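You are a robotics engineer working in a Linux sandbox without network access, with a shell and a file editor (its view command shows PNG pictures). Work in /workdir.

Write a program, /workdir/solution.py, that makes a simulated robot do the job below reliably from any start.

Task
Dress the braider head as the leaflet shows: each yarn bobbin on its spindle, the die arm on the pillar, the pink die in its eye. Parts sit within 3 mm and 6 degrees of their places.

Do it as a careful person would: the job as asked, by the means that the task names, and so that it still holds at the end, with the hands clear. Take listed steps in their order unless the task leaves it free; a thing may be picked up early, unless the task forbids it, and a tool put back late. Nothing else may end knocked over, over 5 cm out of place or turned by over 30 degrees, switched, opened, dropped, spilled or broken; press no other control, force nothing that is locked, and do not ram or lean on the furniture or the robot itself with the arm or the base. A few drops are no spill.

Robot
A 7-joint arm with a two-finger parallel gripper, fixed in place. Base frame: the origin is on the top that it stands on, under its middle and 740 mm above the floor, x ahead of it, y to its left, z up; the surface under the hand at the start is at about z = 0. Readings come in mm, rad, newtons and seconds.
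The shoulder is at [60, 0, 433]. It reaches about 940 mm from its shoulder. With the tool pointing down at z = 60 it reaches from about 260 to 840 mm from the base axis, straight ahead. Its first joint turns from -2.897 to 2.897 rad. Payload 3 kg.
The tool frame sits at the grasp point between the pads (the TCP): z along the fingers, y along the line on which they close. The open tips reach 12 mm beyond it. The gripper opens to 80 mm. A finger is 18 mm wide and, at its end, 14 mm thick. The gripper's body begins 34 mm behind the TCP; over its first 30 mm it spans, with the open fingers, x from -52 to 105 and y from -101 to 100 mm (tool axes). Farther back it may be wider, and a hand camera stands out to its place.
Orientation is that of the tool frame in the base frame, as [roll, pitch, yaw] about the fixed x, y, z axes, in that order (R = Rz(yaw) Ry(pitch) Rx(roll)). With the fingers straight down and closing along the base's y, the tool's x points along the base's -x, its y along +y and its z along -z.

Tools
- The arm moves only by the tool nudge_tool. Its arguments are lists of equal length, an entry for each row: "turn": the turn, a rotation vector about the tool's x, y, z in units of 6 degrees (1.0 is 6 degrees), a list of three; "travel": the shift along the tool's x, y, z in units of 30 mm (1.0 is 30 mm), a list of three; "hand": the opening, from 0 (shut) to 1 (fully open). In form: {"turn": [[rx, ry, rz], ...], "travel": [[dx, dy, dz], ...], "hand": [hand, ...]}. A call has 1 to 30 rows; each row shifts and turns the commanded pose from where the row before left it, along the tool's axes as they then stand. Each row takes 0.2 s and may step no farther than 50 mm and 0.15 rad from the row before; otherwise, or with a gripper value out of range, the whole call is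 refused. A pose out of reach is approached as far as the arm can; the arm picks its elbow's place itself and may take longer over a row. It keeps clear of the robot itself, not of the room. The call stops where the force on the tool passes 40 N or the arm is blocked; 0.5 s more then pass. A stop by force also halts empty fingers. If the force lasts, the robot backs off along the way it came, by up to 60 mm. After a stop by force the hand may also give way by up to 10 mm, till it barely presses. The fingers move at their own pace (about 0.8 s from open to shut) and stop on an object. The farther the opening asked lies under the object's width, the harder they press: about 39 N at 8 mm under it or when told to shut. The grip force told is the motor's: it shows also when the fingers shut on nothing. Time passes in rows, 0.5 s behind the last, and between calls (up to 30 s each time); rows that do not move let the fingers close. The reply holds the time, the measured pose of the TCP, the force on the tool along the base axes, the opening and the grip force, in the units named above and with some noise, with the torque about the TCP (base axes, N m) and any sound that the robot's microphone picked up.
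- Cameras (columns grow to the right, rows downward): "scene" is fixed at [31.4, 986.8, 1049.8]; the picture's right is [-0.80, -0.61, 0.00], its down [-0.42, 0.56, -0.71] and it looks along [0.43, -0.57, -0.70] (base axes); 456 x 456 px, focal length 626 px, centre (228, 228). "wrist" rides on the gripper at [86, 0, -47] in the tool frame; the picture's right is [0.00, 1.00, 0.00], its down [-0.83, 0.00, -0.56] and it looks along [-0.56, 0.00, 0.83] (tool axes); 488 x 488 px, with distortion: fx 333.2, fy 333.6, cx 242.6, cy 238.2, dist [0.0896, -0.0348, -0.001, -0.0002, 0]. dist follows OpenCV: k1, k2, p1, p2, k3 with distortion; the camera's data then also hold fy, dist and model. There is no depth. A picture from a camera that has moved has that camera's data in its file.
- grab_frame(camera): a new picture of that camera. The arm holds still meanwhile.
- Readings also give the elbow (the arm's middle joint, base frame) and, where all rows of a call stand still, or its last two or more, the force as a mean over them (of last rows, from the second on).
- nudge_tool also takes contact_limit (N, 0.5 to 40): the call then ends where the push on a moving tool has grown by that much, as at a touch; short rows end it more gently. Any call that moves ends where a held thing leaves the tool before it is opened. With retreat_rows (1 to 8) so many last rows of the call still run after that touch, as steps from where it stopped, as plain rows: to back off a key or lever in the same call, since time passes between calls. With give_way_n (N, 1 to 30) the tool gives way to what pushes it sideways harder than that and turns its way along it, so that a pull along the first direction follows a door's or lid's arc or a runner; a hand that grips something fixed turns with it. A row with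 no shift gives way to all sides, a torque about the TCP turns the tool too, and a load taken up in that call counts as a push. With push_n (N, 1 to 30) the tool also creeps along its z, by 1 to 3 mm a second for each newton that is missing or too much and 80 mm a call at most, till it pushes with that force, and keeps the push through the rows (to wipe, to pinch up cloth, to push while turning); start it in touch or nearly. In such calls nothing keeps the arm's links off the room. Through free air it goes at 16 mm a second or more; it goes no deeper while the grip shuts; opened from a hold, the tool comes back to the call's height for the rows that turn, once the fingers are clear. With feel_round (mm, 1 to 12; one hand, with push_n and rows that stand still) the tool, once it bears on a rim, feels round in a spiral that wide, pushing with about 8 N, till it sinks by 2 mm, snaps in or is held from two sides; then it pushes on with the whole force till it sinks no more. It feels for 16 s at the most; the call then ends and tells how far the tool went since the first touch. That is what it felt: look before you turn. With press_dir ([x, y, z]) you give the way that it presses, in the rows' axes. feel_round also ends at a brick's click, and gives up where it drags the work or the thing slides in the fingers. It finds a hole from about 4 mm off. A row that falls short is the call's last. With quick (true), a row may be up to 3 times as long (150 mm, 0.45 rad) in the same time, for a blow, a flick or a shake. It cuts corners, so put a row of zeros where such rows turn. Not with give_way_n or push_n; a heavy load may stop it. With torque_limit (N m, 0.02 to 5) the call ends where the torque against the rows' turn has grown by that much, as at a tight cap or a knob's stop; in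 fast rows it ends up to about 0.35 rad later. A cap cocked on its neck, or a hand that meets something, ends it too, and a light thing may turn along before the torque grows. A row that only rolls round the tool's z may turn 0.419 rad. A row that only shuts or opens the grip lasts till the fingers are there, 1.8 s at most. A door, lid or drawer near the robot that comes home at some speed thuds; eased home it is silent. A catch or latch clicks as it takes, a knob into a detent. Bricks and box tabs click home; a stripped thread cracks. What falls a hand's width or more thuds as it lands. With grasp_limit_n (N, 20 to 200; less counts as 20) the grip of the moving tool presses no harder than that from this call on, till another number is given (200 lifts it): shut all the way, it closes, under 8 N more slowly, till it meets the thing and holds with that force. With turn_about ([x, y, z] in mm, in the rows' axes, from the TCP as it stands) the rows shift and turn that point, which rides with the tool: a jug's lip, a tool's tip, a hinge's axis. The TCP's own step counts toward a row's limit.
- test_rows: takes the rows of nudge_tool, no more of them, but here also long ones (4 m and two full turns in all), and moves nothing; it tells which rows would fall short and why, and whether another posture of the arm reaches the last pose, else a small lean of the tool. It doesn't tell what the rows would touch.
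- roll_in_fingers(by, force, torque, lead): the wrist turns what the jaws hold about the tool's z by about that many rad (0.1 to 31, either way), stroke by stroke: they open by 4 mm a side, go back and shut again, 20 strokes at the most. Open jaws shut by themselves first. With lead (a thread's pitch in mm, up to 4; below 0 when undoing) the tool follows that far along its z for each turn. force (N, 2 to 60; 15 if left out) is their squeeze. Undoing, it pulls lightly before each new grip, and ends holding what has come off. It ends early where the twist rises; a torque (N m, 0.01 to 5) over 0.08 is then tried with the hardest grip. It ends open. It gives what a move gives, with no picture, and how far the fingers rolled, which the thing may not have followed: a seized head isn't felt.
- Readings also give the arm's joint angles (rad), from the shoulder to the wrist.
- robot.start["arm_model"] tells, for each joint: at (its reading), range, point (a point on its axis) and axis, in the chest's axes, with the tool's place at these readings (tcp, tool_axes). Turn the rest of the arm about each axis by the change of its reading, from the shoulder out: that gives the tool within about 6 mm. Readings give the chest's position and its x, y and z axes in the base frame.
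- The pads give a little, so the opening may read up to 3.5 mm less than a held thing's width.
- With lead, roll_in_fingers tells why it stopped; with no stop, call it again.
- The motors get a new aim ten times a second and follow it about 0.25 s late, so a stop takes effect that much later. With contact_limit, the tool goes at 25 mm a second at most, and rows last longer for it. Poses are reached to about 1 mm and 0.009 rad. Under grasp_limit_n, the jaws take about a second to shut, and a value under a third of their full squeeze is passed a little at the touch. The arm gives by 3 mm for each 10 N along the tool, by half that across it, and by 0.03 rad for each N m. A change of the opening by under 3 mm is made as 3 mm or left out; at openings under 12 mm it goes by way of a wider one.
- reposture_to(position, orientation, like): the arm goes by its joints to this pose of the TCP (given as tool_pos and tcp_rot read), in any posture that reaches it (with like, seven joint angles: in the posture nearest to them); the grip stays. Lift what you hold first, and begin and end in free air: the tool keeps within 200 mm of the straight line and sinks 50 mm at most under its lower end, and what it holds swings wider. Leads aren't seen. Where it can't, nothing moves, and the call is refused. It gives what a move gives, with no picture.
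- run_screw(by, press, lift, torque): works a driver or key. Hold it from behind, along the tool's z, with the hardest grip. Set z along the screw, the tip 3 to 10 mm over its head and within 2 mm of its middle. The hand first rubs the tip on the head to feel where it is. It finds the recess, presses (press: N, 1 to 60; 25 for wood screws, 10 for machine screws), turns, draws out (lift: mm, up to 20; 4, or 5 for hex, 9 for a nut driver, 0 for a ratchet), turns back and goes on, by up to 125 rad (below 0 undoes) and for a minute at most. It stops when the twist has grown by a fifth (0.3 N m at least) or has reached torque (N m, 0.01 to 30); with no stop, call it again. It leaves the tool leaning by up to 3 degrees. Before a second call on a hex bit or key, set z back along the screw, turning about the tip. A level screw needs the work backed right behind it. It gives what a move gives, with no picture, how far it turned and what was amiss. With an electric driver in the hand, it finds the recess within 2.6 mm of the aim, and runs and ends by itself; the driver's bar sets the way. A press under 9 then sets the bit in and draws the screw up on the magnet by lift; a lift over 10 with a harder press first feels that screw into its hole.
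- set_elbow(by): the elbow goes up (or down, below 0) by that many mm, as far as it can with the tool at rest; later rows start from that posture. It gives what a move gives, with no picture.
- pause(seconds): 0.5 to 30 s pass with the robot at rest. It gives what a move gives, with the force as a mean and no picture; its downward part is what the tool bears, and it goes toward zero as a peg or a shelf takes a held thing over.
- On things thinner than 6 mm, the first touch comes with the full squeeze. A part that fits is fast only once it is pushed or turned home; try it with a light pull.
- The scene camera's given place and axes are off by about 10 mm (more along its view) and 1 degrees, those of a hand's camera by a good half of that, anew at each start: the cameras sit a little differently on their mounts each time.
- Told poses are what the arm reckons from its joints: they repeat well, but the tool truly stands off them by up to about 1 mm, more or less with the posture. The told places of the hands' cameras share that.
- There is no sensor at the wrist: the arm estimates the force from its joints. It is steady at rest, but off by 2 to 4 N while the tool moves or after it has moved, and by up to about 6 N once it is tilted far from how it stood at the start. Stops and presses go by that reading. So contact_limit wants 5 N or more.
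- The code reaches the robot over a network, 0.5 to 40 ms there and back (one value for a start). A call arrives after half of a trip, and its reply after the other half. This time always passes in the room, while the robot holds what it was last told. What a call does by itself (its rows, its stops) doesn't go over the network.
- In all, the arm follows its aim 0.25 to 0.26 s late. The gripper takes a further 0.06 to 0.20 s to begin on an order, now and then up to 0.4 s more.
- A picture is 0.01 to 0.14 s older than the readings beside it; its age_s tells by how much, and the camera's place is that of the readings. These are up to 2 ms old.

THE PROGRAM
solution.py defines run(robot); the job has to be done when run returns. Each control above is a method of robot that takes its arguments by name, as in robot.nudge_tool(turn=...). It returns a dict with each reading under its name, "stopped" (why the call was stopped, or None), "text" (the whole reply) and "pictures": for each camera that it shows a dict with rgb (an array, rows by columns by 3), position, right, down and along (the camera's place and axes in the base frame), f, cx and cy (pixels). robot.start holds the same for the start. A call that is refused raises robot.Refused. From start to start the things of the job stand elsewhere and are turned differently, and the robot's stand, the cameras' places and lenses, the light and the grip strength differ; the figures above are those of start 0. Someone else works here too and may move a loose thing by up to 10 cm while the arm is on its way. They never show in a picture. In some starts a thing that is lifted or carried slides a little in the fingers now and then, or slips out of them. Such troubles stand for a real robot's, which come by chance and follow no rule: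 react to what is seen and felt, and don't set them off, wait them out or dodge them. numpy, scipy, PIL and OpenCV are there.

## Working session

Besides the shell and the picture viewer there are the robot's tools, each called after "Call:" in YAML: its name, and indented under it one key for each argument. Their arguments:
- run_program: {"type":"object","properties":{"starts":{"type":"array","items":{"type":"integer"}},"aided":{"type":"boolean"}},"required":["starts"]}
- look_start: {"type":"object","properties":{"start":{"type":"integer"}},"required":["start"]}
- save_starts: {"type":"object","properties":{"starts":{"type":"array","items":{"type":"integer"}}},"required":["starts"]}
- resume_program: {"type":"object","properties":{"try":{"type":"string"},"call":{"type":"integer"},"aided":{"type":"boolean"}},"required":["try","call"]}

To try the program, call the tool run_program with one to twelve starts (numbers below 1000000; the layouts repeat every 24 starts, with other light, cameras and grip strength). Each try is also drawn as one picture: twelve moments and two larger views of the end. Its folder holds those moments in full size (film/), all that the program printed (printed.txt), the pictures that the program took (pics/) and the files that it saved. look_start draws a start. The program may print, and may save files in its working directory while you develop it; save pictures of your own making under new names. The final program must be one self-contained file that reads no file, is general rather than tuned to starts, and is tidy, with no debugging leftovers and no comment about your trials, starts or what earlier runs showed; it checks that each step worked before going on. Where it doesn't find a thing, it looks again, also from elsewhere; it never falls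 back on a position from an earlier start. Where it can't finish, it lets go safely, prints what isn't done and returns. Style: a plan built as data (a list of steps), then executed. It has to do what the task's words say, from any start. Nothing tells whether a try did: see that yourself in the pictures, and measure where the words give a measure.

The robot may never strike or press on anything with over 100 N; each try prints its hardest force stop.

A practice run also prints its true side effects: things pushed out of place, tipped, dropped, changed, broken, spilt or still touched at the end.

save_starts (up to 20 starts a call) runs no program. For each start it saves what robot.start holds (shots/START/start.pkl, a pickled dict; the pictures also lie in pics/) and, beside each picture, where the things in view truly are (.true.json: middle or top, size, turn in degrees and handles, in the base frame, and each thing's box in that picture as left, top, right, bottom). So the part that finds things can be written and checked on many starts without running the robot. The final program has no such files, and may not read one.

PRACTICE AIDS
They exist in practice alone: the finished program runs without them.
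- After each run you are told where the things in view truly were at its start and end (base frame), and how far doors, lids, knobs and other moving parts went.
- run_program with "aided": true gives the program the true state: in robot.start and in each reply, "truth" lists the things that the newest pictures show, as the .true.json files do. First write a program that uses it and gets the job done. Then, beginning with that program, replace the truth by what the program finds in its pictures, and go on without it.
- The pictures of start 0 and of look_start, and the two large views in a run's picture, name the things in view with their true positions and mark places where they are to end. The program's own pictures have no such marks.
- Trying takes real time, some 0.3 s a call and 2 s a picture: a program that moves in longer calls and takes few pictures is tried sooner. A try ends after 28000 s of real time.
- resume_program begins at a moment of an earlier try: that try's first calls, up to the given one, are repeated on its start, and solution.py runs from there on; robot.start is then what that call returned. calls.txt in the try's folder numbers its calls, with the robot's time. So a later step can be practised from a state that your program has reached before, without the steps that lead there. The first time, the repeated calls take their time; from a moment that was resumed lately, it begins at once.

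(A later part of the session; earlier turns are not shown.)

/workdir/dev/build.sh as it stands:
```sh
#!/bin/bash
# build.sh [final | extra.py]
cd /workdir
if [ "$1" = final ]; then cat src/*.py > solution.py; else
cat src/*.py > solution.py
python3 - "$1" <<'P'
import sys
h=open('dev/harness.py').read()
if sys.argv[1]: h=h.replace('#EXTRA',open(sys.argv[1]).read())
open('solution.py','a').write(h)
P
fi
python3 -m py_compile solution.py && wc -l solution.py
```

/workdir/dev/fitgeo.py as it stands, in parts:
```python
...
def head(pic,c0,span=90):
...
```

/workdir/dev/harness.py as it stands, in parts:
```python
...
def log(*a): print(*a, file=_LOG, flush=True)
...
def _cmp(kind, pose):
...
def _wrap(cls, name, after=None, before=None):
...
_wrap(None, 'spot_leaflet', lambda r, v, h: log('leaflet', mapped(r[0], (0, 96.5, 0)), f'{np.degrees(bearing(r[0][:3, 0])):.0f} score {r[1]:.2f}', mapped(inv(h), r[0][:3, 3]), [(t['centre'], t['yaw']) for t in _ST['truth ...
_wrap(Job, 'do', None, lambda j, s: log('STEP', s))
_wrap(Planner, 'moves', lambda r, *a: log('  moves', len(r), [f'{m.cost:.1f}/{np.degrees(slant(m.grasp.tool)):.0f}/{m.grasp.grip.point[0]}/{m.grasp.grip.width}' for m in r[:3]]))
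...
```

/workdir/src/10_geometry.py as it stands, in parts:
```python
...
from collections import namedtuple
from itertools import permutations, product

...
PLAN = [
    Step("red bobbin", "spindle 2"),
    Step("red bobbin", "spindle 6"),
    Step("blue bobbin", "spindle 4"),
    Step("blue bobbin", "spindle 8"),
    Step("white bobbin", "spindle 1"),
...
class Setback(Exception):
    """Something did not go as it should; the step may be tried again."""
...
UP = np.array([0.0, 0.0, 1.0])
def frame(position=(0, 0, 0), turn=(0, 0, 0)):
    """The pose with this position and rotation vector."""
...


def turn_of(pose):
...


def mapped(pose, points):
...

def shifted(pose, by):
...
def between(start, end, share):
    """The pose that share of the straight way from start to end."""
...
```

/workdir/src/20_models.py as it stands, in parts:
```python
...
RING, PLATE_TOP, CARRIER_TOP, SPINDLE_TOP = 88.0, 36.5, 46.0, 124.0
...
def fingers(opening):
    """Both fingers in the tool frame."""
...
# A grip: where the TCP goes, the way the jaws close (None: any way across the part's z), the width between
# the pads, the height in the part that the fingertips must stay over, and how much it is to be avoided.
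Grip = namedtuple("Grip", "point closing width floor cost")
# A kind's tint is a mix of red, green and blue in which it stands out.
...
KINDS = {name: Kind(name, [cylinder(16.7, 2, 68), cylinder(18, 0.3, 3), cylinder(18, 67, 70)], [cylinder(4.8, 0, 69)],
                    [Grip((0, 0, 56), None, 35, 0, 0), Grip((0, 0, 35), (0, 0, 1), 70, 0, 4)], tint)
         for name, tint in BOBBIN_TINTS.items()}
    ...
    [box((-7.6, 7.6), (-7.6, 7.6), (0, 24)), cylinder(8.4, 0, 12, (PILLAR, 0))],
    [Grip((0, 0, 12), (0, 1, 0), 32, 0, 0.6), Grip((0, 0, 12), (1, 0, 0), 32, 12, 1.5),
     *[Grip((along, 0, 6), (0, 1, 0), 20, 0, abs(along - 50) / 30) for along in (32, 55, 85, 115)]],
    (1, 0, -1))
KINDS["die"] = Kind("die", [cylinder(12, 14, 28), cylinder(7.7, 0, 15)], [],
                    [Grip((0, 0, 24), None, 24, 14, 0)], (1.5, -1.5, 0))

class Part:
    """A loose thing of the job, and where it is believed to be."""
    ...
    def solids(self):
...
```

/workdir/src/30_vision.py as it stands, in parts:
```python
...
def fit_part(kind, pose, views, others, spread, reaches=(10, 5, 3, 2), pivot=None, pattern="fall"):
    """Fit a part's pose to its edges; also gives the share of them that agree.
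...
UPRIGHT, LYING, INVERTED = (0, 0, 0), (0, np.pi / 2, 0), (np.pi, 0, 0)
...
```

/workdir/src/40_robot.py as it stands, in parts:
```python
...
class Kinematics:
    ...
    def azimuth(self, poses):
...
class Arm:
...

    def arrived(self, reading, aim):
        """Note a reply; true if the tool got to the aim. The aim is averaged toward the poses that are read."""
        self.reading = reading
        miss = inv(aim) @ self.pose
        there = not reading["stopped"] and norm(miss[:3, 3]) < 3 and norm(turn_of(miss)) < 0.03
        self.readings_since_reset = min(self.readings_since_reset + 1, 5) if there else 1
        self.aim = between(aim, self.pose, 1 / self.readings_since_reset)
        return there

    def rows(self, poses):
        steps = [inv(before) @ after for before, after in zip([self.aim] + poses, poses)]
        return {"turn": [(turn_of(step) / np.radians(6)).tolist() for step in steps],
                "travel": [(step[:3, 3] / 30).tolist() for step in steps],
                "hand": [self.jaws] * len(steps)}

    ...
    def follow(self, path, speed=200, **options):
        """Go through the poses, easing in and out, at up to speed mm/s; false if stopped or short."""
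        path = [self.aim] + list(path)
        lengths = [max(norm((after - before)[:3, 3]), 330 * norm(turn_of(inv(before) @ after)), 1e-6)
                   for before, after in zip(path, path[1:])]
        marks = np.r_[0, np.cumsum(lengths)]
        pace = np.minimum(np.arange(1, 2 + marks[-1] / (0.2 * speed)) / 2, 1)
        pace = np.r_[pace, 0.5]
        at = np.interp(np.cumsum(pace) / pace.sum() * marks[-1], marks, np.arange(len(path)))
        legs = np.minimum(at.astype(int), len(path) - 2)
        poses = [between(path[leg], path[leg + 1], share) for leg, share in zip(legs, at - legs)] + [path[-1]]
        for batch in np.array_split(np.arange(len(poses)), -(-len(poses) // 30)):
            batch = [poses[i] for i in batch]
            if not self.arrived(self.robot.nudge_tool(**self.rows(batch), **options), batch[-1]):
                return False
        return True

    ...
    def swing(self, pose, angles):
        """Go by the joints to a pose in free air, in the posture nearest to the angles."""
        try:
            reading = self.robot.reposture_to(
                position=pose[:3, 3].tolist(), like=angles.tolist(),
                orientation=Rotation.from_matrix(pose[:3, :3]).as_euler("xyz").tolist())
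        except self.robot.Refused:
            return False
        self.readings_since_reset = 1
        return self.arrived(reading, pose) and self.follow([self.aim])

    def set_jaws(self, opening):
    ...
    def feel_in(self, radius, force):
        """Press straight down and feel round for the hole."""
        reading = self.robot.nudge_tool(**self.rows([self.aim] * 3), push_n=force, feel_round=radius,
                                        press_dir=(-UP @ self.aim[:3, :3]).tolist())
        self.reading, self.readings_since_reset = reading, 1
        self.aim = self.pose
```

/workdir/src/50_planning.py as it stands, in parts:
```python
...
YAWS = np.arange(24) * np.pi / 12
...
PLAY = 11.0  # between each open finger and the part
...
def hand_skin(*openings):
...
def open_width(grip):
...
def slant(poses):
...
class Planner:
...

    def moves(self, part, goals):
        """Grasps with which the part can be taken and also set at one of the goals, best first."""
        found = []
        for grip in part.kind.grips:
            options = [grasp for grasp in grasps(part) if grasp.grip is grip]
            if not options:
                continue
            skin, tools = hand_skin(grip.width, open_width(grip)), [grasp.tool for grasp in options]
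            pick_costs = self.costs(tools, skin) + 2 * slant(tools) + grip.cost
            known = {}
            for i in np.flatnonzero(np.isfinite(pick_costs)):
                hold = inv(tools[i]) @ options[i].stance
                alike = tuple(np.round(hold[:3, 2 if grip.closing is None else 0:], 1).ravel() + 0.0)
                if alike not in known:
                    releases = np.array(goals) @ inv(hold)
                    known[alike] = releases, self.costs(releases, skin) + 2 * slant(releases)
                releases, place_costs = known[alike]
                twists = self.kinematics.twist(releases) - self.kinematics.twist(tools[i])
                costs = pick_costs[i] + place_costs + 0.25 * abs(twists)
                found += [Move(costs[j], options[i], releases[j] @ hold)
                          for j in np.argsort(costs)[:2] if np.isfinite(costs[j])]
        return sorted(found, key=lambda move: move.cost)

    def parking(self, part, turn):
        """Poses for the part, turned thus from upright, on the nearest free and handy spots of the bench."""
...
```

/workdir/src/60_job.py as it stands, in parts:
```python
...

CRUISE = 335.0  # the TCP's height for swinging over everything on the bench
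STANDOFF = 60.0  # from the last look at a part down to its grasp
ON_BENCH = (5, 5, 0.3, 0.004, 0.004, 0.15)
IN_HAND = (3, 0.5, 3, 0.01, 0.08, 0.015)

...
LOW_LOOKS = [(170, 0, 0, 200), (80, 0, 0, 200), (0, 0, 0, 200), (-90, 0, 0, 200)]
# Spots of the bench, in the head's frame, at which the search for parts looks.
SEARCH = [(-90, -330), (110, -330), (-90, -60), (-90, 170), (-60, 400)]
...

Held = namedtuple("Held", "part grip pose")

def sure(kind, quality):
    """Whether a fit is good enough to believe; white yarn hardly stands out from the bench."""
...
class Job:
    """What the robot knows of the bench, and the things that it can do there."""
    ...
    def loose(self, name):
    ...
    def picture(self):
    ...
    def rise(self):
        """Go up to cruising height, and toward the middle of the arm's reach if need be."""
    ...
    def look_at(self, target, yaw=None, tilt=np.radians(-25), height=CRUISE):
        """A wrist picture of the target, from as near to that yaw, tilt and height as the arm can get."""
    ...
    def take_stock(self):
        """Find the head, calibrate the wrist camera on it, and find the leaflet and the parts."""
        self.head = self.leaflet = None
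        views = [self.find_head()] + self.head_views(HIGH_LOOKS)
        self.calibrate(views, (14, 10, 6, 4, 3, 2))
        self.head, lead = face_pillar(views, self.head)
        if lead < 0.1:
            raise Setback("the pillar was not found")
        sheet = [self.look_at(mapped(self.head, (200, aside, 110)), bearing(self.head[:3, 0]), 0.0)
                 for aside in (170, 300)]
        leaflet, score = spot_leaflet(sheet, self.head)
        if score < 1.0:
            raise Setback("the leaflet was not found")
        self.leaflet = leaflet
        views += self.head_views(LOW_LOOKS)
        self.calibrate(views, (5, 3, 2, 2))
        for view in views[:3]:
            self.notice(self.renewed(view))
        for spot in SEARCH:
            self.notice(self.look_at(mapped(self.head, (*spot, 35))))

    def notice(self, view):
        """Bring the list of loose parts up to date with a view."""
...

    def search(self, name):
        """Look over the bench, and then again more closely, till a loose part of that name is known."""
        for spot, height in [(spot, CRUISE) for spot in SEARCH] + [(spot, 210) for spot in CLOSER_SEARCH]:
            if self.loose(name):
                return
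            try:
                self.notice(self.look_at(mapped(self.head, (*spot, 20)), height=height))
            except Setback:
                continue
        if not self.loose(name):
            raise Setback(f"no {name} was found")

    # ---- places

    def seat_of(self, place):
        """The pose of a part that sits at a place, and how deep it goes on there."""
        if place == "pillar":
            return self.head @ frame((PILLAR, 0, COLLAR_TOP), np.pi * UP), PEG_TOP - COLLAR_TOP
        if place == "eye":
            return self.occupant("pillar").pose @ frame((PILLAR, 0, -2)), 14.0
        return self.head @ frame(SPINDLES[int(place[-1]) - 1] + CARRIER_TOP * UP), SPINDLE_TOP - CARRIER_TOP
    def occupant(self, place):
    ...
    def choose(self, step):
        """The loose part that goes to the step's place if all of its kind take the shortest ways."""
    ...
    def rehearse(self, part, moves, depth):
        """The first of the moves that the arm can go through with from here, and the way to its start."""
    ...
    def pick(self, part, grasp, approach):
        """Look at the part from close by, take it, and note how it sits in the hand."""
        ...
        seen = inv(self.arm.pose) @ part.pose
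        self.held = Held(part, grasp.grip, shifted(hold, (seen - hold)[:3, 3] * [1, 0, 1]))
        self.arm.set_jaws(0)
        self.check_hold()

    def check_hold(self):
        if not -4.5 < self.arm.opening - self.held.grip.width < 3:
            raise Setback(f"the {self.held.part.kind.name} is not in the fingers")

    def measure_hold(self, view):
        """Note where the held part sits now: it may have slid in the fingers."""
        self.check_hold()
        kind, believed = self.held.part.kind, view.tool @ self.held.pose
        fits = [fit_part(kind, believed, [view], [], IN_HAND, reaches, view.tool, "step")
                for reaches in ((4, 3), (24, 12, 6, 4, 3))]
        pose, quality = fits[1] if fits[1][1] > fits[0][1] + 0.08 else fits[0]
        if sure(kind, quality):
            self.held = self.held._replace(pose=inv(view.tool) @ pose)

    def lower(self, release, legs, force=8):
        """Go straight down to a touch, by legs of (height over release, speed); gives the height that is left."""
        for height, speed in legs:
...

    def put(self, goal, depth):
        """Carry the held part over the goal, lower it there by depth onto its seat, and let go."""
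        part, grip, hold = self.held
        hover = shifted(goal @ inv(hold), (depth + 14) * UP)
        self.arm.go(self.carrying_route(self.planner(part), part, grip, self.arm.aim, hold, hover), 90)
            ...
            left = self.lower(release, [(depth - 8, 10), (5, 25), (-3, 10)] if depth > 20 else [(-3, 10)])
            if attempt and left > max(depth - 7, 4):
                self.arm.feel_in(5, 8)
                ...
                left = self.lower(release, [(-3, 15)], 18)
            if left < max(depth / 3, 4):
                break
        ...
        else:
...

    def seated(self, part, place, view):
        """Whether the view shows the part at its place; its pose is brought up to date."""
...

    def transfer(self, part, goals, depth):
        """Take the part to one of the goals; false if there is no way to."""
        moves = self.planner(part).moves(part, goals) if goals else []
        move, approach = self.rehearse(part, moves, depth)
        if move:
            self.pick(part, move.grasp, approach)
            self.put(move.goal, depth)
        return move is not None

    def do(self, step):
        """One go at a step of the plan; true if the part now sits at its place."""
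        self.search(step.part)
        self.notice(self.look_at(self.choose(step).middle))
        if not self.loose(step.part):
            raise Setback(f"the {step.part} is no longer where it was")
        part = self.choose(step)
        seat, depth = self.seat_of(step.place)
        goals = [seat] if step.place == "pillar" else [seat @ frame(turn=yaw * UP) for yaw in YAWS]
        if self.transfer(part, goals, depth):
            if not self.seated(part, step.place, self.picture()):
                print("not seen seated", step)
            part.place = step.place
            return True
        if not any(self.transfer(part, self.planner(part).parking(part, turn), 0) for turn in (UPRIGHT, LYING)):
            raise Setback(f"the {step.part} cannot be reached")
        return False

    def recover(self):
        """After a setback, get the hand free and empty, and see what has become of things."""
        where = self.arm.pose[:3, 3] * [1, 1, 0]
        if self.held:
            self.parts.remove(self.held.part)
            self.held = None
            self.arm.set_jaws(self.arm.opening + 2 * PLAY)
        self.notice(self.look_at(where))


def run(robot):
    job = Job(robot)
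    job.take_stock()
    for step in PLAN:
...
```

Call:
run_program:
  starts: [1,4,0,3]
  aided: true

```text
start 1: the program ran to its end; ended at 524 s after 295 calls; force stops 0; side effects: none; picture: runs/010_start1/film.png
truly, at the start (base frame, mm): yarn bobbin middle [285.0, -726.0, 35.0], turned -52.0 degrees; yarn bobbin middle [293.0, -632.0, 35.0], turned 44.0 degrees; yarn bobbin middle [378.0, -311.0, 35.0], turned 82.0 degrees; yarn bobbin middle [403.0, -580.0, 35.0], turned -47.0 degrees; yarn bobbin middle [380.0, -210.0, 35.0], turned 53.0 degrees; yarn bobbin middle [377.0, -784.0, 35.0], turned 140.0 degrees; yarn bobbin middle [201.0, -770.0, 35.0], turned -129.0 degrees; yarn bobbin middle [376.0, -437.0, 35.0], turned -26.0 degrees; die arm middle [240.0, -168.0, 12.0], turned -114.0 degrees; braiding die middle [89.0, -272.0, 14.0], turned 143.0 degrees; braider leaflet middle [-25.0, -664.0, 133.0], turned 101.0 degrees
truly, at the end (base frame, mm): yarn bobbin middle [246.0, -541.0, 81.0], turned -48.0 degrees; yarn bobbin middle [131.0, -426.0, 81.0], turned 20.0 degrees; yarn bobbin middle [293.0, -427.0, 81.0], turned 65.0 degrees; yarn bobbin middle [293.0, -494.0, 81.0], turned -40.0 degrees; yarn bobbin middle [178.0, -379.0, 81.0], turned 11.0 degrees; yarn bobbin middle [179.0, -542.0, 81.0], turned -7.0 degrees; yarn bobbin middle [130.0, -494.0, 81.0], turned -3.0 degrees; yarn bobbin middle [245.0, -378.0, 81.0], turned 82.0 degrees; die arm middle [138.0, -460.0, 146.0], turned 90.0 degrees; braiding die middle [212.0, -461.0, 144.0], turned -141.0 degrees; braider leaflet middle [-25.0, -664.0, 133.0], turned 101.0 degrees

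start 4: the program ran to its end; ended at 543 s after 315 calls; force stops 0; side effects: none; picture: runs/010_start4/film.png
truly, at the start (base frame, mm): yarn bobbin middle [710.0, 113.0, 35.0], turned 43.0 degrees; yarn bobbin middle [624.0, 308.0, 35.0], turned 157.0 degrees; yarn bobbin middle [231.0, 277.0, 35.0], turned 60.0 degrees; yarn bobbin middle [805.0, 114.0, 35.0], turned 54.0 degrees; yarn bobbin middle [291.0, 124.0, 35.0], turned -149.0 degrees; yarn bobbin middle [675.0, 238.0, 35.0], turned -124.0 degrees; yarn bobbin middle [804.0, 190.0, 35.0], turned 112.0 degrees; yarn bobbin middle [447.0, 322.0, 35.0], turned -22.0 degrees; die arm middle [340.0, 10.0, 12.0], turned -79.0 degrees; braiding die middle [359.0, 152.0, 14.0], turned -161.0 degrees; braider leaflet middle [709.0, -111.0, 133.0], turned -164.0 degrees
truly, at the end (base frame, mm): yarn bobbin middle [591.0, 195.0, 81.0], turned 57.0 degrees; yarn bobbin middle [544.0, 243.0, 81.0], turned 101.0 degrees; yarn bobbin middle [477.0, 243.0, 81.0], turned 33.0 degrees; yarn bobbin middle [591.0, 128.0, 81.0], turned 58.0 degrees; yarn bobbin middle [429.0, 128.0, 81.0], turned -169.0 degrees; yarn bobbin middle [476.0, 80.0, 81.0], turned -138.0 degrees; yarn bobbin middle [544.0, 81.0, 81.0], turned 111.0 degrees; yarn bobbin middle [428.0, 195.0, 81.0], turned -42.0 degrees; die arm middle [506.0, 75.0, 112.0], turned -176.0 degrees; braiding die middle [508.0, 160.0, 56.0], turned -162.0 degrees; braider leaflet middle [709.0, -111.0, 133.0], turned -164.0 degrees
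white bobbin the arm fell short of its aim
not seen seated Step(part='die arm', place='pillar')
not seen seated Step(part='die', place='eye')

start 0: the program ran to its end; ended at 86 s after 50 calls; force stops 0; side effects: none; picture: runs/010_start0/film.png
truly, at the start (base frame, mm): yarn bobbin middle [905.0, 156.0, 35.0], turned -1.0 degrees; yarn bobbin middle [638.0, 104.0, 35.0], turned 150.0 degrees; yarn bobbin middle [605.0, 218.0, 35.0], turned 27.0 degrees; yarn bobbin middle [725.0, 329.0, 35.0], turned -136.0 degrees; yarn bobbin middle [492.0, 325.0, 35.0], turned -171.0 degrees; yarn bobbin middle [778.0, 147.0, 35.0], turned -34.0 degrees; yarn bobbin middle [592.0, 291.0, 35.0], turned -97.0 degrees; yarn bobbin middle [277.0, 328.0, 35.0], turned -95.0 degrees; die arm middle [309.0, -48.0, 12.0], turned -8.0 degrees; braiding die middle [201.0, 175.0, 14.0], turned 7.0 degrees
truly, at the end (base frame, mm): yarn bobbin middle [905.0, 156.0, 35.0], turned -1.0 degrees; yarn bobbin middle [638.0, 104.0, 35.0], turned 150.0 degrees; yarn bobbin middle [605.0, 218.0, 35.0], turned 27.0 degrees; yarn bobbin middle [725.0, 329.0, 35.0], turned -136.0 degrees; yarn bobbin middle [492.0, 325.0, 35.0], turned -171.0 degrees; yarn bobbin middle [778.0, 147.0, 35.0], turned -34.0 degrees; yarn bobbin middle [592.0, 291.0, 35.0], turned -97.0 degrees; yarn bobbin middle [277.0, 328.0, 35.0], turned -95.0 degrees; die arm middle [309.0, -48.0, 12.0], turned -8.0 degrees; braiding die middle [201.0, 175.0, 14.0], turned 7.0 degrees
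CRASH f.notice(self.look_at(mapped(self.head, (*spot, 35))))
                ~~~~~~~~~~~~^^^^^^^^^^^^^^^^^^^^^^^^^^^^^^^^
  File "solution.py", line 995, in look_at
    raise Setback("the camera could not be brought to look at a spot")
<run_path>.Setback: the camera could not be brought to look at a spot

start 3: the program ran to its end; ended at 524 s after 293 calls; force stops 0; side effects: none; picture: runs/010_start3/film.png
truly, at the start (base frame, mm): yarn bobbin middle [366.0, -215.0, 35.0], turned 93.0 degrees; yarn bobbin middle [568.0, -639.0, 35.0], turned -134.0 degrees; yarn bobbin middle [126.0, -353.0, 35.0], turned 52.0 degrees; yarn bobbin middle [641.0, -542.0, 35.0], turned -16.0 degrees; yarn bobbin middle [329.0, -139.0, 35.0], turned -44.0 degrees; yarn bobbin middle [486.0, -491.0, 35.0], turned 161.0 degrees; yarn bobbin middle [484.0, -699.0, 35.0], turned 49.0 degrees; yarn bobbin middle [235.0, -142.0, 35.0], turned -138.0 degrees; die arm middle [66.0, -284.0, 12.0], turned -20.0 degrees; braiding die middle [265.0, -52.0, 14.0], turned -157.0 degrees
truly, at the end (base frame, mm): yarn bobbin middle [415.0, -421.0, 81.0], turned 82.0 degrees; yarn bobbin middle [252.0, -421.0, 81.0], turned -151.0 degrees; yarn bobbin middle [367.0, -306.0, 81.0], turned 66.0 degrees; yarn bobbin middle [416.0, -353.0, 81.0], turned -33.0 degrees; yarn bobbin middle [252.0, -354.0, 81.0], turned -118.0 degrees; yarn bobbin middle [368.0, -470.0, 81.0], turned 58.0 degrees; yarn bobbin middle [300.0, -469.0, 81.0], turned -101.0 degrees; yarn bobbin middle [299.0, -306.0, 81.0], turned -137.0 degrees; die arm middle [282.0, -439.0, 146.0], turned 135.0 degrees; braiding die middle [333.0, -388.0, 144.0], turned -180.0 degrees
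not seen seated Step(part='die', place='eye')
```

```bash
cd /workdir; cat > dev/show.sh <<'E'
#!/bin/bash
# show.sh run pattern n
grep -A${3:-30} -m1 -- "$2" /workdir/runs/$1/log.txt | grep -v '^  picture' | sed -E "s/ q \[[^]]*\]//; s/the force on the tool changed.*/TOUCH/; s/\{'contact_limit': ([0-9]+)\}/L\1/; s/ +/ /g" | cut -c1-${4:-170}
E
chmod +x dev/show.sh; dev/show.sh 010_start4 "STEP.*die arm" 36; echo; grep -B3 -m1 SETBACK runs/010_start4/log.txt | cut -c1-330; for s in 1 3; do dev/show.sh 010_start$s "STEP.*die arm" 70 | grep -E 'fit|L8|L18|moves'; done; tail -22 runs/010_start0/log.txt | grep -E "repos|notic" | cut -c1-200
```

```text
STEP Step(part='die arm', place='pillar')
 270 nudge 8 t=473 [590.3 127.3 335. ] F [-0.2 1.3 -0.5] o 57.2 0.0 
 271 nudge 1 t=474 [590.3 127.2 335. ] F [ 0. 1.4 -0.5] o 79.9 0.0 
 272 nudge 2 t=475 [590.3 127.2 335. ] F [ 0.2 1.4 -0.6] o 79.9 0.1 
 273 repos 0 t=476 [380.9 10.8 334.7] F [ 0. 1.1 -1.7] o 79.9 0.1 
 274 nudge 4 t=477 [380.8 10.7 334.7] F [ 0.2 1.1 -1.9] o 79.9 0.1 
 noticed ['die[360, 152, 14]', 'die a[341, 9, 8]']
 moves 18 ['1.8/10/55/20', '2.7/0/55/20', '2.7/20/55/20']
 277 nudge 10 t=481 [359.4 12.2 76. ] F [0.9 1.6 0.2] o 41.9 0.1 
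 fit q=0.80 moved [-0.3 0.6 -0.2] die arm [340.9 9.5 11.8] tilt 0.1 yaw -168.8 ERR [ 0.9 -0.5 -0.2] truetilt 0 trueyaw -79.0
 279 nudge 5 t=482 [360.7 13. 67.8] F [0.8 1.7 0. ] o 41.9 0.1 
 280 nudge 14 L10 t=486 [359.8 13. 15.6] F [-0.1 0.3 -0.7] o 41.9 0.1 
 281 nudge 1 t=487 [359.8 13. 15.8] F [ 0. 0.4 -0.5] o 19.6 40.2 
 282 nudge 2 t=488 [359.9 13. 15.7] F [-0.3 0.6 2.7] o 19.6 40.3 
 283 nudge 21 t=492 [426. 22.4 194. ] F [ 0. 0.7 -2.4] o 19.6 39.6 
 284 nudge 21 t=497 [510.4 68.4 195.5] F [-0.5 1.3 -2.2] o 19.6 40.0 
 fit q=0.76 moved [-0.6 0.1 -1.7] die arm [509.8 87.6 190.3] tilt 0.8 yaw 89.9 ERR [-0.2 0.6 -1.7] truetilt 0 trueyaw 180.0
 fit q=0.75 moved [-0.6 0.1 -1.6] die arm [509.8 87.6 190.3] tilt 0.7 yaw 89.9 ERR [-0.2 0.6 -1.7] truetilt 0 trueyaw 180.0
 286 nudge 4 t=498 [511.1 68.3 191.5] F [-0.4 1.5 -2.1] o 19.6 39.9 
 287 nudge 11 L8 t=501 [511.5 69.7 176.7] F [-0.2 5.7 2.8] o 19.6 40.2 
 288 nudge 7 L8 t=503 [511.7 69.7 165.8] F [0.7 3.5 0.3] o 19.6 39.8 stopped in row 6: TOUCH
 289 nudge 9 L18 t=505 [511.2 69. 152.3] F [-3.2 3.7 3.3] o 19.6 40.2 
 290 nudge 1 t=507 [511.1 69. 152.2] F [-0.4 -0.1 -0.5] o 41.8 0.1 
 291 nudge 2 t=508 [511.1 69. 152.2] F [-0.4 -0.3 -0.4] o 41.8 0.1 
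 292 nudge 7 t=510 [511.6 67. 210.4] F [-0.7 2. -0.3] o 41.8 0.0 
 fit q=0.25 moved [-1. -0.1 1.8] die arm [509.8 87.9 149.9] tilt 0.4 yaw 88.9 ERR [ 3.8 12.9 37.9] truetilt 48 trueyaw -176.0
STEP Step(part='die', place='eye')
 294 nudge 7 t=512 [511.1 66.2 334.2] F [-0.7 0.5 -0.6] o 41.8 0.0 
 295 nudge 1 t=513 [511.1 66.2 334.2] F [-0.6 0.5 -0.5] o 79.7 0.0 
 296 nudge 2 t=514 [511.1 66.2 334.2] F [-0.9 0.8 -0.5] o 79.7 0.1 
 297 repos 0 t=517 [395.7 169.9 334.6] F [ 0.7 1.3 -1.7] o 79.7 0.0 
 298 nudge 4 t=518 [395.9 169.8 334.6] F [ 0.6 1.2 -1.5] o 79.7 0.1 

    172 nudge 1  t=300 [477.2  80.3 102.6] F [-1.3  2.5 -0.7] o 57.2 0.1 q [-0.2  0.5  0.2  2.5 -0.6  0.2 -1.9]  
    173 nudge 2  t=301 [477.2  80.3 102.6] F [-1.3  2.3 -0.6] o 57.2 0.1 q [-0.2  0.5  0.2  2.5 -0.6  0.2 -1.9]  
    174 nudge 7  t=303 [476.3  79.1 159.5] F [-0.2  1.3  0.5] o 57.2 0.1 q [-0.3  0.3  0.4  2.6 -0.5  0.3 -2.1]  
SETBACK in do the arm fell short of its aim
 moves 32 ['2.7/10/32/20', '2.7/10/55/20', '2.8/20/55/20']
 fit q=0.93 moved [-0.3 0.2 -0.2] die arm [ 239.6 -167.9 11.6] tilt 0.1 yaw 156.2 ERR [-0.4 0.1 -0.4] truetilt 0 trueyaw -114.0
 fit q=1.00 moved [-1.2 -0. -1. ] die arm [ 136.9 -460.4 190. ] tilt 0.1 yaw -0.1 ERR [-1.1 0.6 -2. ] truetilt 0 trueyaw 90.0
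 fit q=1.00 moved [-1.2 -0. -1. ] die arm [ 136.9 -460.4 190. ] tilt 0.1 yaw -0.1 ERR [-1.1 0.6 -2. ] truetilt 0 trueyaw 90.0
 266 nudge 11 L8 t=479 [ 96.4 -459.9 173.3] F [ 0.3 1.4 -2.9] o 19.7 29.9 
 267 nudge 7 L8 t=481 [ 96.4 -459.8 156.9] F [-0.4 -0.8 -2.2] o 19.7 29.8 
 268 nudge 8 L8 t=483 [ 96.4 -460.3 149.6] F [-1.2 0.9 -0.2] o 19.7 29.8 stopped in row 8: TOUCH
 fit q=0.89 moved [-0.1 -0.3 -2.9] die arm [ 138.1 -460.3 144.6] tilt 1.5 yaw -0.0 ERR [ 0.1 -0.3 -1.4] truetilt 1 trueyaw 90.0
 moves 175 ['2.5/20/0/24', '2.5/20/0/24', '2.6/20/0/24']
 fit q=0.93 moved [ 0.3 0.2 -0.1] die [ 88.6 -272.1 13.9] tilt 0.0 ERR [-0.4 -0.1 -0.1] truetilt 0 trueyaw 143.0
 fit q=0.74 moved [ 0.8 -0.1 -1.3] die [ 212.1 -460.3 168.4] tilt 0.9 ERR [ 0.1 -0.3 -1.6] truetilt 2 trueyaw -141.0
 fit q=0.73 moved [ 0.8 -0.1 -1.3] die [ 212.1 -460.3 168.4] tilt 0.9 ERR [ 0.1 -0.3 -1.6] truetilt 2 trueyaw -141.0
 290 nudge 16 L8 t=517 [ 211.3 -460.7 158.8] F [-4. 2.8 4.7] o 22.4 29.9 
 fit q=0.70 moved [ 0.3 -0.4 -0.3] die [ 211.9 -460.7 142.2] tilt 1.9 ERR [-0.1 0.3 -1.8] truetilt 1 trueyaw -141.0
 moves 31 ['2.5/10/55/20', '2.9/10/85/20', '3.0/20/55/20']
 fit q=0.82 moved [ 0.8 -0.6 0.1] die arm [ 66.7 -284.1 12.1] tilt 0.1 yaw -110.3 ERR [ 0.7 -0.1 0.1] truetilt 0 trueyaw -20.0
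 fit q=0.88 moved [-0.2 0.2 1.3] die arm [ 281.1 -439. 193.3] tilt 0.1 yaw 45.2 ERR [0.1 1. 0.3] truetilt 0 trueyaw 135.0
 fit q=0.88 moved [-0.2 0.2 1.3] die arm [ 281.1 -439. 193.3] tilt 0.1 yaw 45.2 ERR [0.1 1. 0.3] truetilt 0 trueyaw 135.0
 265 nudge 11 L8 t=479 [ 268.5 -452.9 173.5] F [-0.9 -0.6 0.4] o 19.7 22.1 
 266 nudge 7 L8 t=481 [ 268.8 -452.9 156.2] F [ 0. -0.9 0.5] o 19.7 22.4 
 267 nudge 8 L8 t=483 [ 268.5 -452.9 149.8] F [-1.3 -1.5 3.9] o 19.7 22.2 
 fit q=0.85 moved [-0.1 0.2 -2.5] die arm [ 282. -439.1 145.8] tilt 1.3 yaw 45.0 ERR [ 0. -0.1 -0.2] truetilt 1 trueyaw 135.0
 moves 165 ['3.5/10/0/24', '3.6/20/0/24', '3.6/10/0/24']
 fit q=0.80 moved [ 0.7 0.2 -0. ] die [264.9 -51.5 13.9] tilt 0.0 ERR [-0.1 0.5 -0.1] truetilt 0 trueyaw -157.0
 fit q=0.81 moved [ 1.2 0.5 -1. ] die [ 335.5 -386.3 171. ] tilt 0.5 ERR [ 1.5 0.7 -1. ] truetilt 1 trueyaw -180.0
 fit q=0.81 moved [ 1.2 0.5 -1. ] die [ 335.5 -386.3 171. ] tilt 0.5 ERR [ 1.5 0.7 -1. ] truetilt 1 trueyaw -180.0
 288 nudge 16 L8 t=518 [ 334.5 -387. 159.1] F [0.5 0. 3.2] o 22.9 22.4 
 fit q=0.55 moved [ 0. -0.1 -0.4] die [ 334. -387.2 143.7] tilt 1.3 ERR [ 1. 0.8 -0.3] truetilt 1 trueyaw -180.0
  noticed ['red b[492, 325, 35]', 'blue [592, 291, 35]', 'blue [605, 218, 35]', 'white[278, 328, 35]', 'white[638, 104, 35]', 'white[778, 146, 35]', 'die[201, 175, 14]']
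  noticed ['red b[492, 325, 35]', 'blue [592, 291, 35]', 'blue [605, 217, 35]', 'white[278, 328, 35]', 'white[638, 104, 35]', 'white[778, 146, 35]', 'die[201, 175, 14]']
    48 repos 0  t=84 [ 91.7 338.2 334.7] F [-0.2  0.1 -1.3] o 80.1 0.1 q [ 1.5 -0.1  0.   2.4 -0.   1.4 -0. ]  
  noticed ['red b[492, 325, 35]', 'blue [592, 291, 35]', 'blue [605, 217, 35]', 'white[277, 328, 35]', 'white[638, 104, 35]', 'white[778, 146, 35]', 'die[200, 175, 14]']
    self.notice(self.look_at(mapped(self.head, (*spot, 35))))
```

```bash
cd /workdir; python3 - <<'E'
s=open('src/20_models.py').read()
s=s.replace('''the height in the part that the fingertips must stay over, and how much it is to be avoided.
Grip = namedtuple("Grip", "point closing width floor cost")''','''the height in the part that the fingertips must stay over, and whether it serves to seat the part.
Grip = namedtuple("Grip", "point closing width floor seats")''')
s=s.replace('None, 35, 0, 0), Grip((0, 0, 35), (0, 0, 1), 70, 0, 4)]','None, 35, 0, True), Grip((0, 0, 35), (0, 0, 1), 70, 0, False)]')
s=s.replace('''[Grip((0, 0, 12), (0, 1, 0), 32, 0, 0.6), Grip((0, 0, 12), (1, 0, 0), 32, 12, 1.5),
     *[Grip((along, 0, 6), (0, 1, 0), 20, 0, abs(along - 50) / 30) for along in (32, 55, 85, 115)]],
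    (1, 0, -1))''','''[Grip((0, 0, 12), (0, 1, 0), 32, 0, True), Grip((0, 0, 12), (1, 0, 0), 32, 12, True),
     *[Grip((along, 0, 6), (0, 1, 0), 20, 0, False) for along in (35, 60, 85, 115)]],
    (0.4, 1, -1.4))''')
s=s.replace('None, 24, 14, 0)], (1.5, -1.5, 0))','None, 24, 14, True)], (0.9, -2, 1.1))')
open('src/20_models.py','w').write(s)

s=open('src/50_planning.py').read()
s=s.replace('''def moves(self, part, goals):''','''def moves(self, part, goals, seating):''')
s=s.replace("if not options:\n","if not options or (seating and not grip.seats):\n")
s=s.replace("2 * slant(tools) + grip.cost","2 * slant(tools) + (grip.floor > 0) + (not grip.seats)")
open('src/50_planning.py','w').write(s)

s=open('src/40_robot.py').read()
a=s.index('    def arrived'); b=s.index('    def rows')
s=s[:a]+'''    def take(self, reading, aim):
        """Note a move's reply; true unless the move was stopped or fell short."""
        self.reading, self.aim = reading, aim
        if reading["stopped"] or "out of reach" in reading["text"]:
            self.reset()
            return False
        return True

    def reset(self):
        self.aim, self.readings_since_reset = self.pose, 1

    def settle(self):
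        """Let the tool come to its aim; true if it does. The aim is averaged toward the poses that are read."""
        for _ in range(3):
            miss = inv(self.aim) @ self.pose
            if norm(miss[:3, 3]) < 2.5 and norm(turn_of(miss)) < 0.025:
                self.readings_since_reset = min(self.readings_since_reset + 1, 5)
                self.aim = between(self.aim, self.pose, 1 / self.readings_since_reset)
                return True
            self.reading = self.robot.nudge_tool(**self.rows([self.aim] * 4))
        self.reset()
        return norm(miss[:3, 3]) < 6 and norm(turn_of(miss)) < 0.05

'''+s[b:]
s=s.replace('''            if not self.arrived(self.robot.nudge_tool(**self.rows(batch), **options), batch[-1]):
                return False
        return True''','''            if not self.take(self.robot.nudge_tool(**self.rows(batch), **options), batch[-1]):
                return False
        return self.settle()''')
s=s.replace('return self.arrived(reading, pose) and self.follow([self.aim])','return self.take(reading, pose) and self.follow([pose])')
s=s.replace('''        reading = self.robot.nudge_tool(**self.rows([self.aim] * 3), push_n=force, feel_round=radius,
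                                        press_dir=(-UP @ self.aim[:3, :3]).tolist())
        self.reading, self.readings_since_reset = reading, 1
        self.aim = self.pose''','''        self.reading = self.robot.nudge_tool(**self.rows([self.aim] * 3), push_n=force, feel_round=radius,
                                             press_dir=(-UP @ self.aim[:3, :3]).tolist())
        self.reset()''')
open('src/40_robot.py','w').write(s)

s=open('src/60_job.py').read()
s=s.replace('''Held = namedtuple("Held", "part grip pose")''','''# What the hand holds: the part's pose in the tool frame, and its pose there by the camera's reckoning.
Held = namedtuple("Held", "part grip pose seen")''')
s=s.replace('''        for spot in SEARCH:
            self.notice(self.look_at(mapped(self.head, (*spot, 35))))
''','''        self.search([step.part for step in PLAN], SEARCH)
''')
a=s.index('    def search('); b=s.index('    # ---- places')
s=s[:a]+'''    def search(self, names, looks):
        """Look over the bench till loose parts of all these names are known; true if they are."""
        def complete():
            return all(len(self.loose(name)) >= names.count(name) for name in names)

        for along, across, height in looks:
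            if complete():
                break
            try:
                self.notice(self.look_at(mapped(self.head, (along, across, 20)), height=height))
            except Setback:
                continue
        return complete()

'''+s[b:]
a=s.index("# Spots of the bench"); b=s.index("# What the hand holds")
s=s[:a]+'''# Looks for parts: the spot of the bench, in the head's frame, and the height.
SEARCH = [(along, across, CRUISE) for along, across in
          ((-100, -300), (150, -230), (-90, 330), (-150, 0), (100, -430), (150, 230), (0, 480), (-150, -470))]
CLOSE_SEARCH = [(along, across, 230) for across in range(-450, 451, 150) for along in (-150, 20, 190)]

'''+s[b:]
s=s.replace('''        self.held = Held(part, grasp.grip, shifted(hold, (seen - hold)[:3, 3] * [1, 0, 1]))
        self.arm.set_jaws(0)
        self.check_hold()
''','''        hold = shifted(hold, (seen - hold)[:3, 3] * [1, 0, 1])
        self.arm.set_jaws(0)
        if not self.grips(grasp.grip):
            self.arm.set_jaws(open_width(grasp.grip))
            self.parts.remove(part)
            raise Setback(f"the fingers missed the {name}")
        view = self.picture()
        seen, _ = fit_part(part.kind, view.tool @ hold, [view], [], IN_HAND, (5, 4, 3), view.tool, "step")
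        self.held = Held(part, grasp.grip, hold, inv(view.tool) @ seen)

    def grips(self, grip):
        return -4.5 < self.arm.opening - grip.width < 3
''')
s=s.replace("if not -4.5 < self.arm.opening - self.held.grip.width < 3:","if not self.grips(self.held.grip):")
s=s.replace('is not in the fingers','slipped from the fingers')
a=s.index('    def measure_hold'); b=s.index('    def lower')
s=s[:a]+'''    def measure_hold(self, view):
        """Note how far the held part has slid in the fingers."""
        self.check_hold()
        part, _, pose, seen = self.held
        fits = [fit_part(part.kind, view.tool @ seen, [view], [], IN_HAND, reaches, view.tool, "step")
                for reaches in ((4, 3), (24, 12, 6, 4, 3))]
        now, quality = fits[1] if fits[1][1] > fits[0][1] + 0.08 else fits[0]
        slide = inv(view.tool) @ now @ inv(seen)
        if sure(part.kind, quality) and (norm(slide[:3, 3]) > 1 or norm(turn_of(slide)) > 0.015):
            self.held = self.held._replace(pose=slide @ pose, seen=slide @ seen)

'''+s[b:]
s=s.replace("part, grip, hold = self.held\n","part, grip, hold, _ = self.held\n")
s=s.replace("if attempt and left > max(depth - 7, 4):","if attempt and left > depth - 7:").replace("if left < max(depth / 3, 4):","if left < depth / 3 or not depth:")
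a=s.index('    def seated(')
s=s[:a]+'''    def transfer(self, part, goals, depth):
        """Take the part to one of the goals; false if there is no way to."""
        moves = self.planner(part).moves(part, goals, depth > 0) if goals else []
        move, approach = self.rehearse(part, moves, depth)
        if move:
            self.pick(part, move.grasp, approach)
            self.put(move.goal, depth)
        return move is not None

    def set_down(self):
        """Put what the hand still holds on a free spot of the bench."""
        part, grip, hold, _ = self.held
        planner = self.planner(part)
        self.arm.follow([shifted(self.arm.aim, 20 * UP)], 40)
        for turn in (UPRIGHT, LYING):
            goals = planner.parking(part, turn)
            if goals:
                releases = np.array(goals) @ inv(hold)
                costs = planner.costs(releases, hand_skin(grip.width, open_width(grip))) + 2 * slant(releases)
                if np.isfinite(costs.min()):
                    return self.put(goals[costs.argmin()], 0)
        raise Setback("there is no free spot on the bench")

    def let_go(self):
        """Empty the hand without dropping anything; what it held has to be found anew."""
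        part = self.held.part
        if self.arm.opening > 5:
            try:
                self.set_down()
            except Setback:
                if self.arm.opening > 5:
                    self.arm.follow([shifted(self.arm.aim, (15 - self.arm.aim[2, 3]) * UP)], 25, contact_limit=8)
        if self.held:
            self.arm.set_jaws(self.arm.opening + 2 * PLAY)
            self.parts.remove(part)
            self.held = None

    # ---- the steps

    def inspect(self, step, view):
        """Whether the view shows the step's part at its place. One that sits too high is noted as loose."""
        kind, (seat, depth) = KINDS[step.part], self.seat_of(step.place)
        self.parts = [part for part in self.parts
                      if part.kind is not kind or norm((part.pose - seat)[:2, 3]) > 12]
        for lift in np.arange(0, depth + 1, 7):
            pose, quality = fit_part(kind, shifted(seat, lift * UP), [view], self.solids(), ON_SEAT)
            if sure(kind, quality):
                part = Part(kind, pose)
                off = part.middle - Part(kind, seat).middle
                if norm(off[:2]) < 3 and abs(off[2]) < 4.5 and norm(turn_of(inv(seat) @ pose)) < 0.1:
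                    part.pose, part.place = shifted(pose, -off[2] * UP), step.place
                self.parts.append(part)
                break
        return self.occupant(step.place) is not None

    def confirm(self, step, view=None):
        """Whether the step's part sits at its place, looking again from two sides if the view leaves doubt."""
        if view and self.inspect(step, view):
            return True
        middle = Part(KINDS[step.part], self.seat_of(step.place)[0]).middle
        return any(self.inspect(step, self.look_at(middle, self.kinematics.azimuth(self.head) + aside, 0.0, 280))
                   for aside in (-0.8, 0.8))

    def attempt(self, step):
        """One go at a step: the part ends at its place or, if no grasp allows that, somewhere handier."""
        if not self.search([step.part], SEARCH + CLOSE_SEARCH):
            raise Setback(f"no {step.part} was found")
        self.notice(self.look_at(self.choose(step).middle))
        if not self.loose(step.part):
            raise Setback(f"the {step.part} is no longer where it was")
        part = self.choose(step)
        seat, depth = self.seat_of(step.place)
        goals = [seat] if step.place == "pillar" else [seat @ frame(turn=yaw * UP) for yaw in YAWS]
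        if self.transfer(part, goals, depth):
            if not self.confirm(step, self.picture()):
                raise Setback(f"the {step.part} does not sit at its place")
        elif not any(self.transfer(part, self.planner(part).parking(part, turn), 0) for turn in (UPRIGHT, LYING)):
            raise Setback(f"the {step.part} cannot be reached")

    def recover(self):
        """After a setback, get the hand empty and free, and see what has become of things."""
        where = self.arm.pose[:3, 3] * [1, 1, 0]
        if self.held:
            self.let_go()
        self.notice(self.look_at(where))

    def do(self, step):
        """Work at a step till its part sits at its place, or the tries are used up."""
        for _ in range(TRIES):
            if self.occupant(step.place):
                return
            try:
                self.attempt(step)
            except Setback as setback:
                print(f"{step.place}: {setback}")
                with suppress(Setback):
                    self.recover()

    def review(self):
        """Look the head over, and give the steps whose parts are not at their places."""
        view = self.look_at(self.head[:3, 3] + SPINDLE_TOP * UP, height=300)
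        return [step for step in PLAN if not (self.occupant(step.place) and self.confirm(step, view))]


def run(robot):
    job = Job(robot)
    undone = PLAN
    try:
        job.take_stock()
        for _ in range(2):
            for step in undone:
                if step.place != "eye" or job.occupant("pillar"):
                    job.do(step)
            undone = job.review()
            if not undone:
                break
        job.rise()
    except Setback as setback:
        print(f"Stopped: {setback}")
    for step in undone:
        print(f"Not done: {step.part} on {step.place}")
'''
s=s.replace('IN_HAND = ','ON_SEAT = (0.7, 0.7, 3, 0.02, 0.02, 0.03)\nIN_HAND = ',1).replace('CRUISE = 335','TRIES = 6\nCRUISE = 335',1)
open('src/60_job.py','w').write(s)
s=open('src/10_geometry.py').read()
s=s.replace('from itertools','from contextlib import suppress\nfrom itertools')
open('src/10_geometry.py','w').write(s)
s=open('dev/harness.py').read()
s=s.replace("_wrap(Job, 'do', None","_wrap(Job, 'attempt', None").replace("#EXTRA","_wrap(Job, 'review', None, lambda j: log('REVIEW'))\n_wrap(Job, 'measure_hold', lambda r, j, v: log('  hold', j.held.pose[:3, 3], np.degrees(turn_of(j.held.pose)), 'NOW', _cmp(j.held.part.kind, v.tool @ j.held.pose)))\n#EXTRA")
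open('dev/harness.py','w').write(s)
E
dev/build.sh
```

```text
1417 solution.py
```

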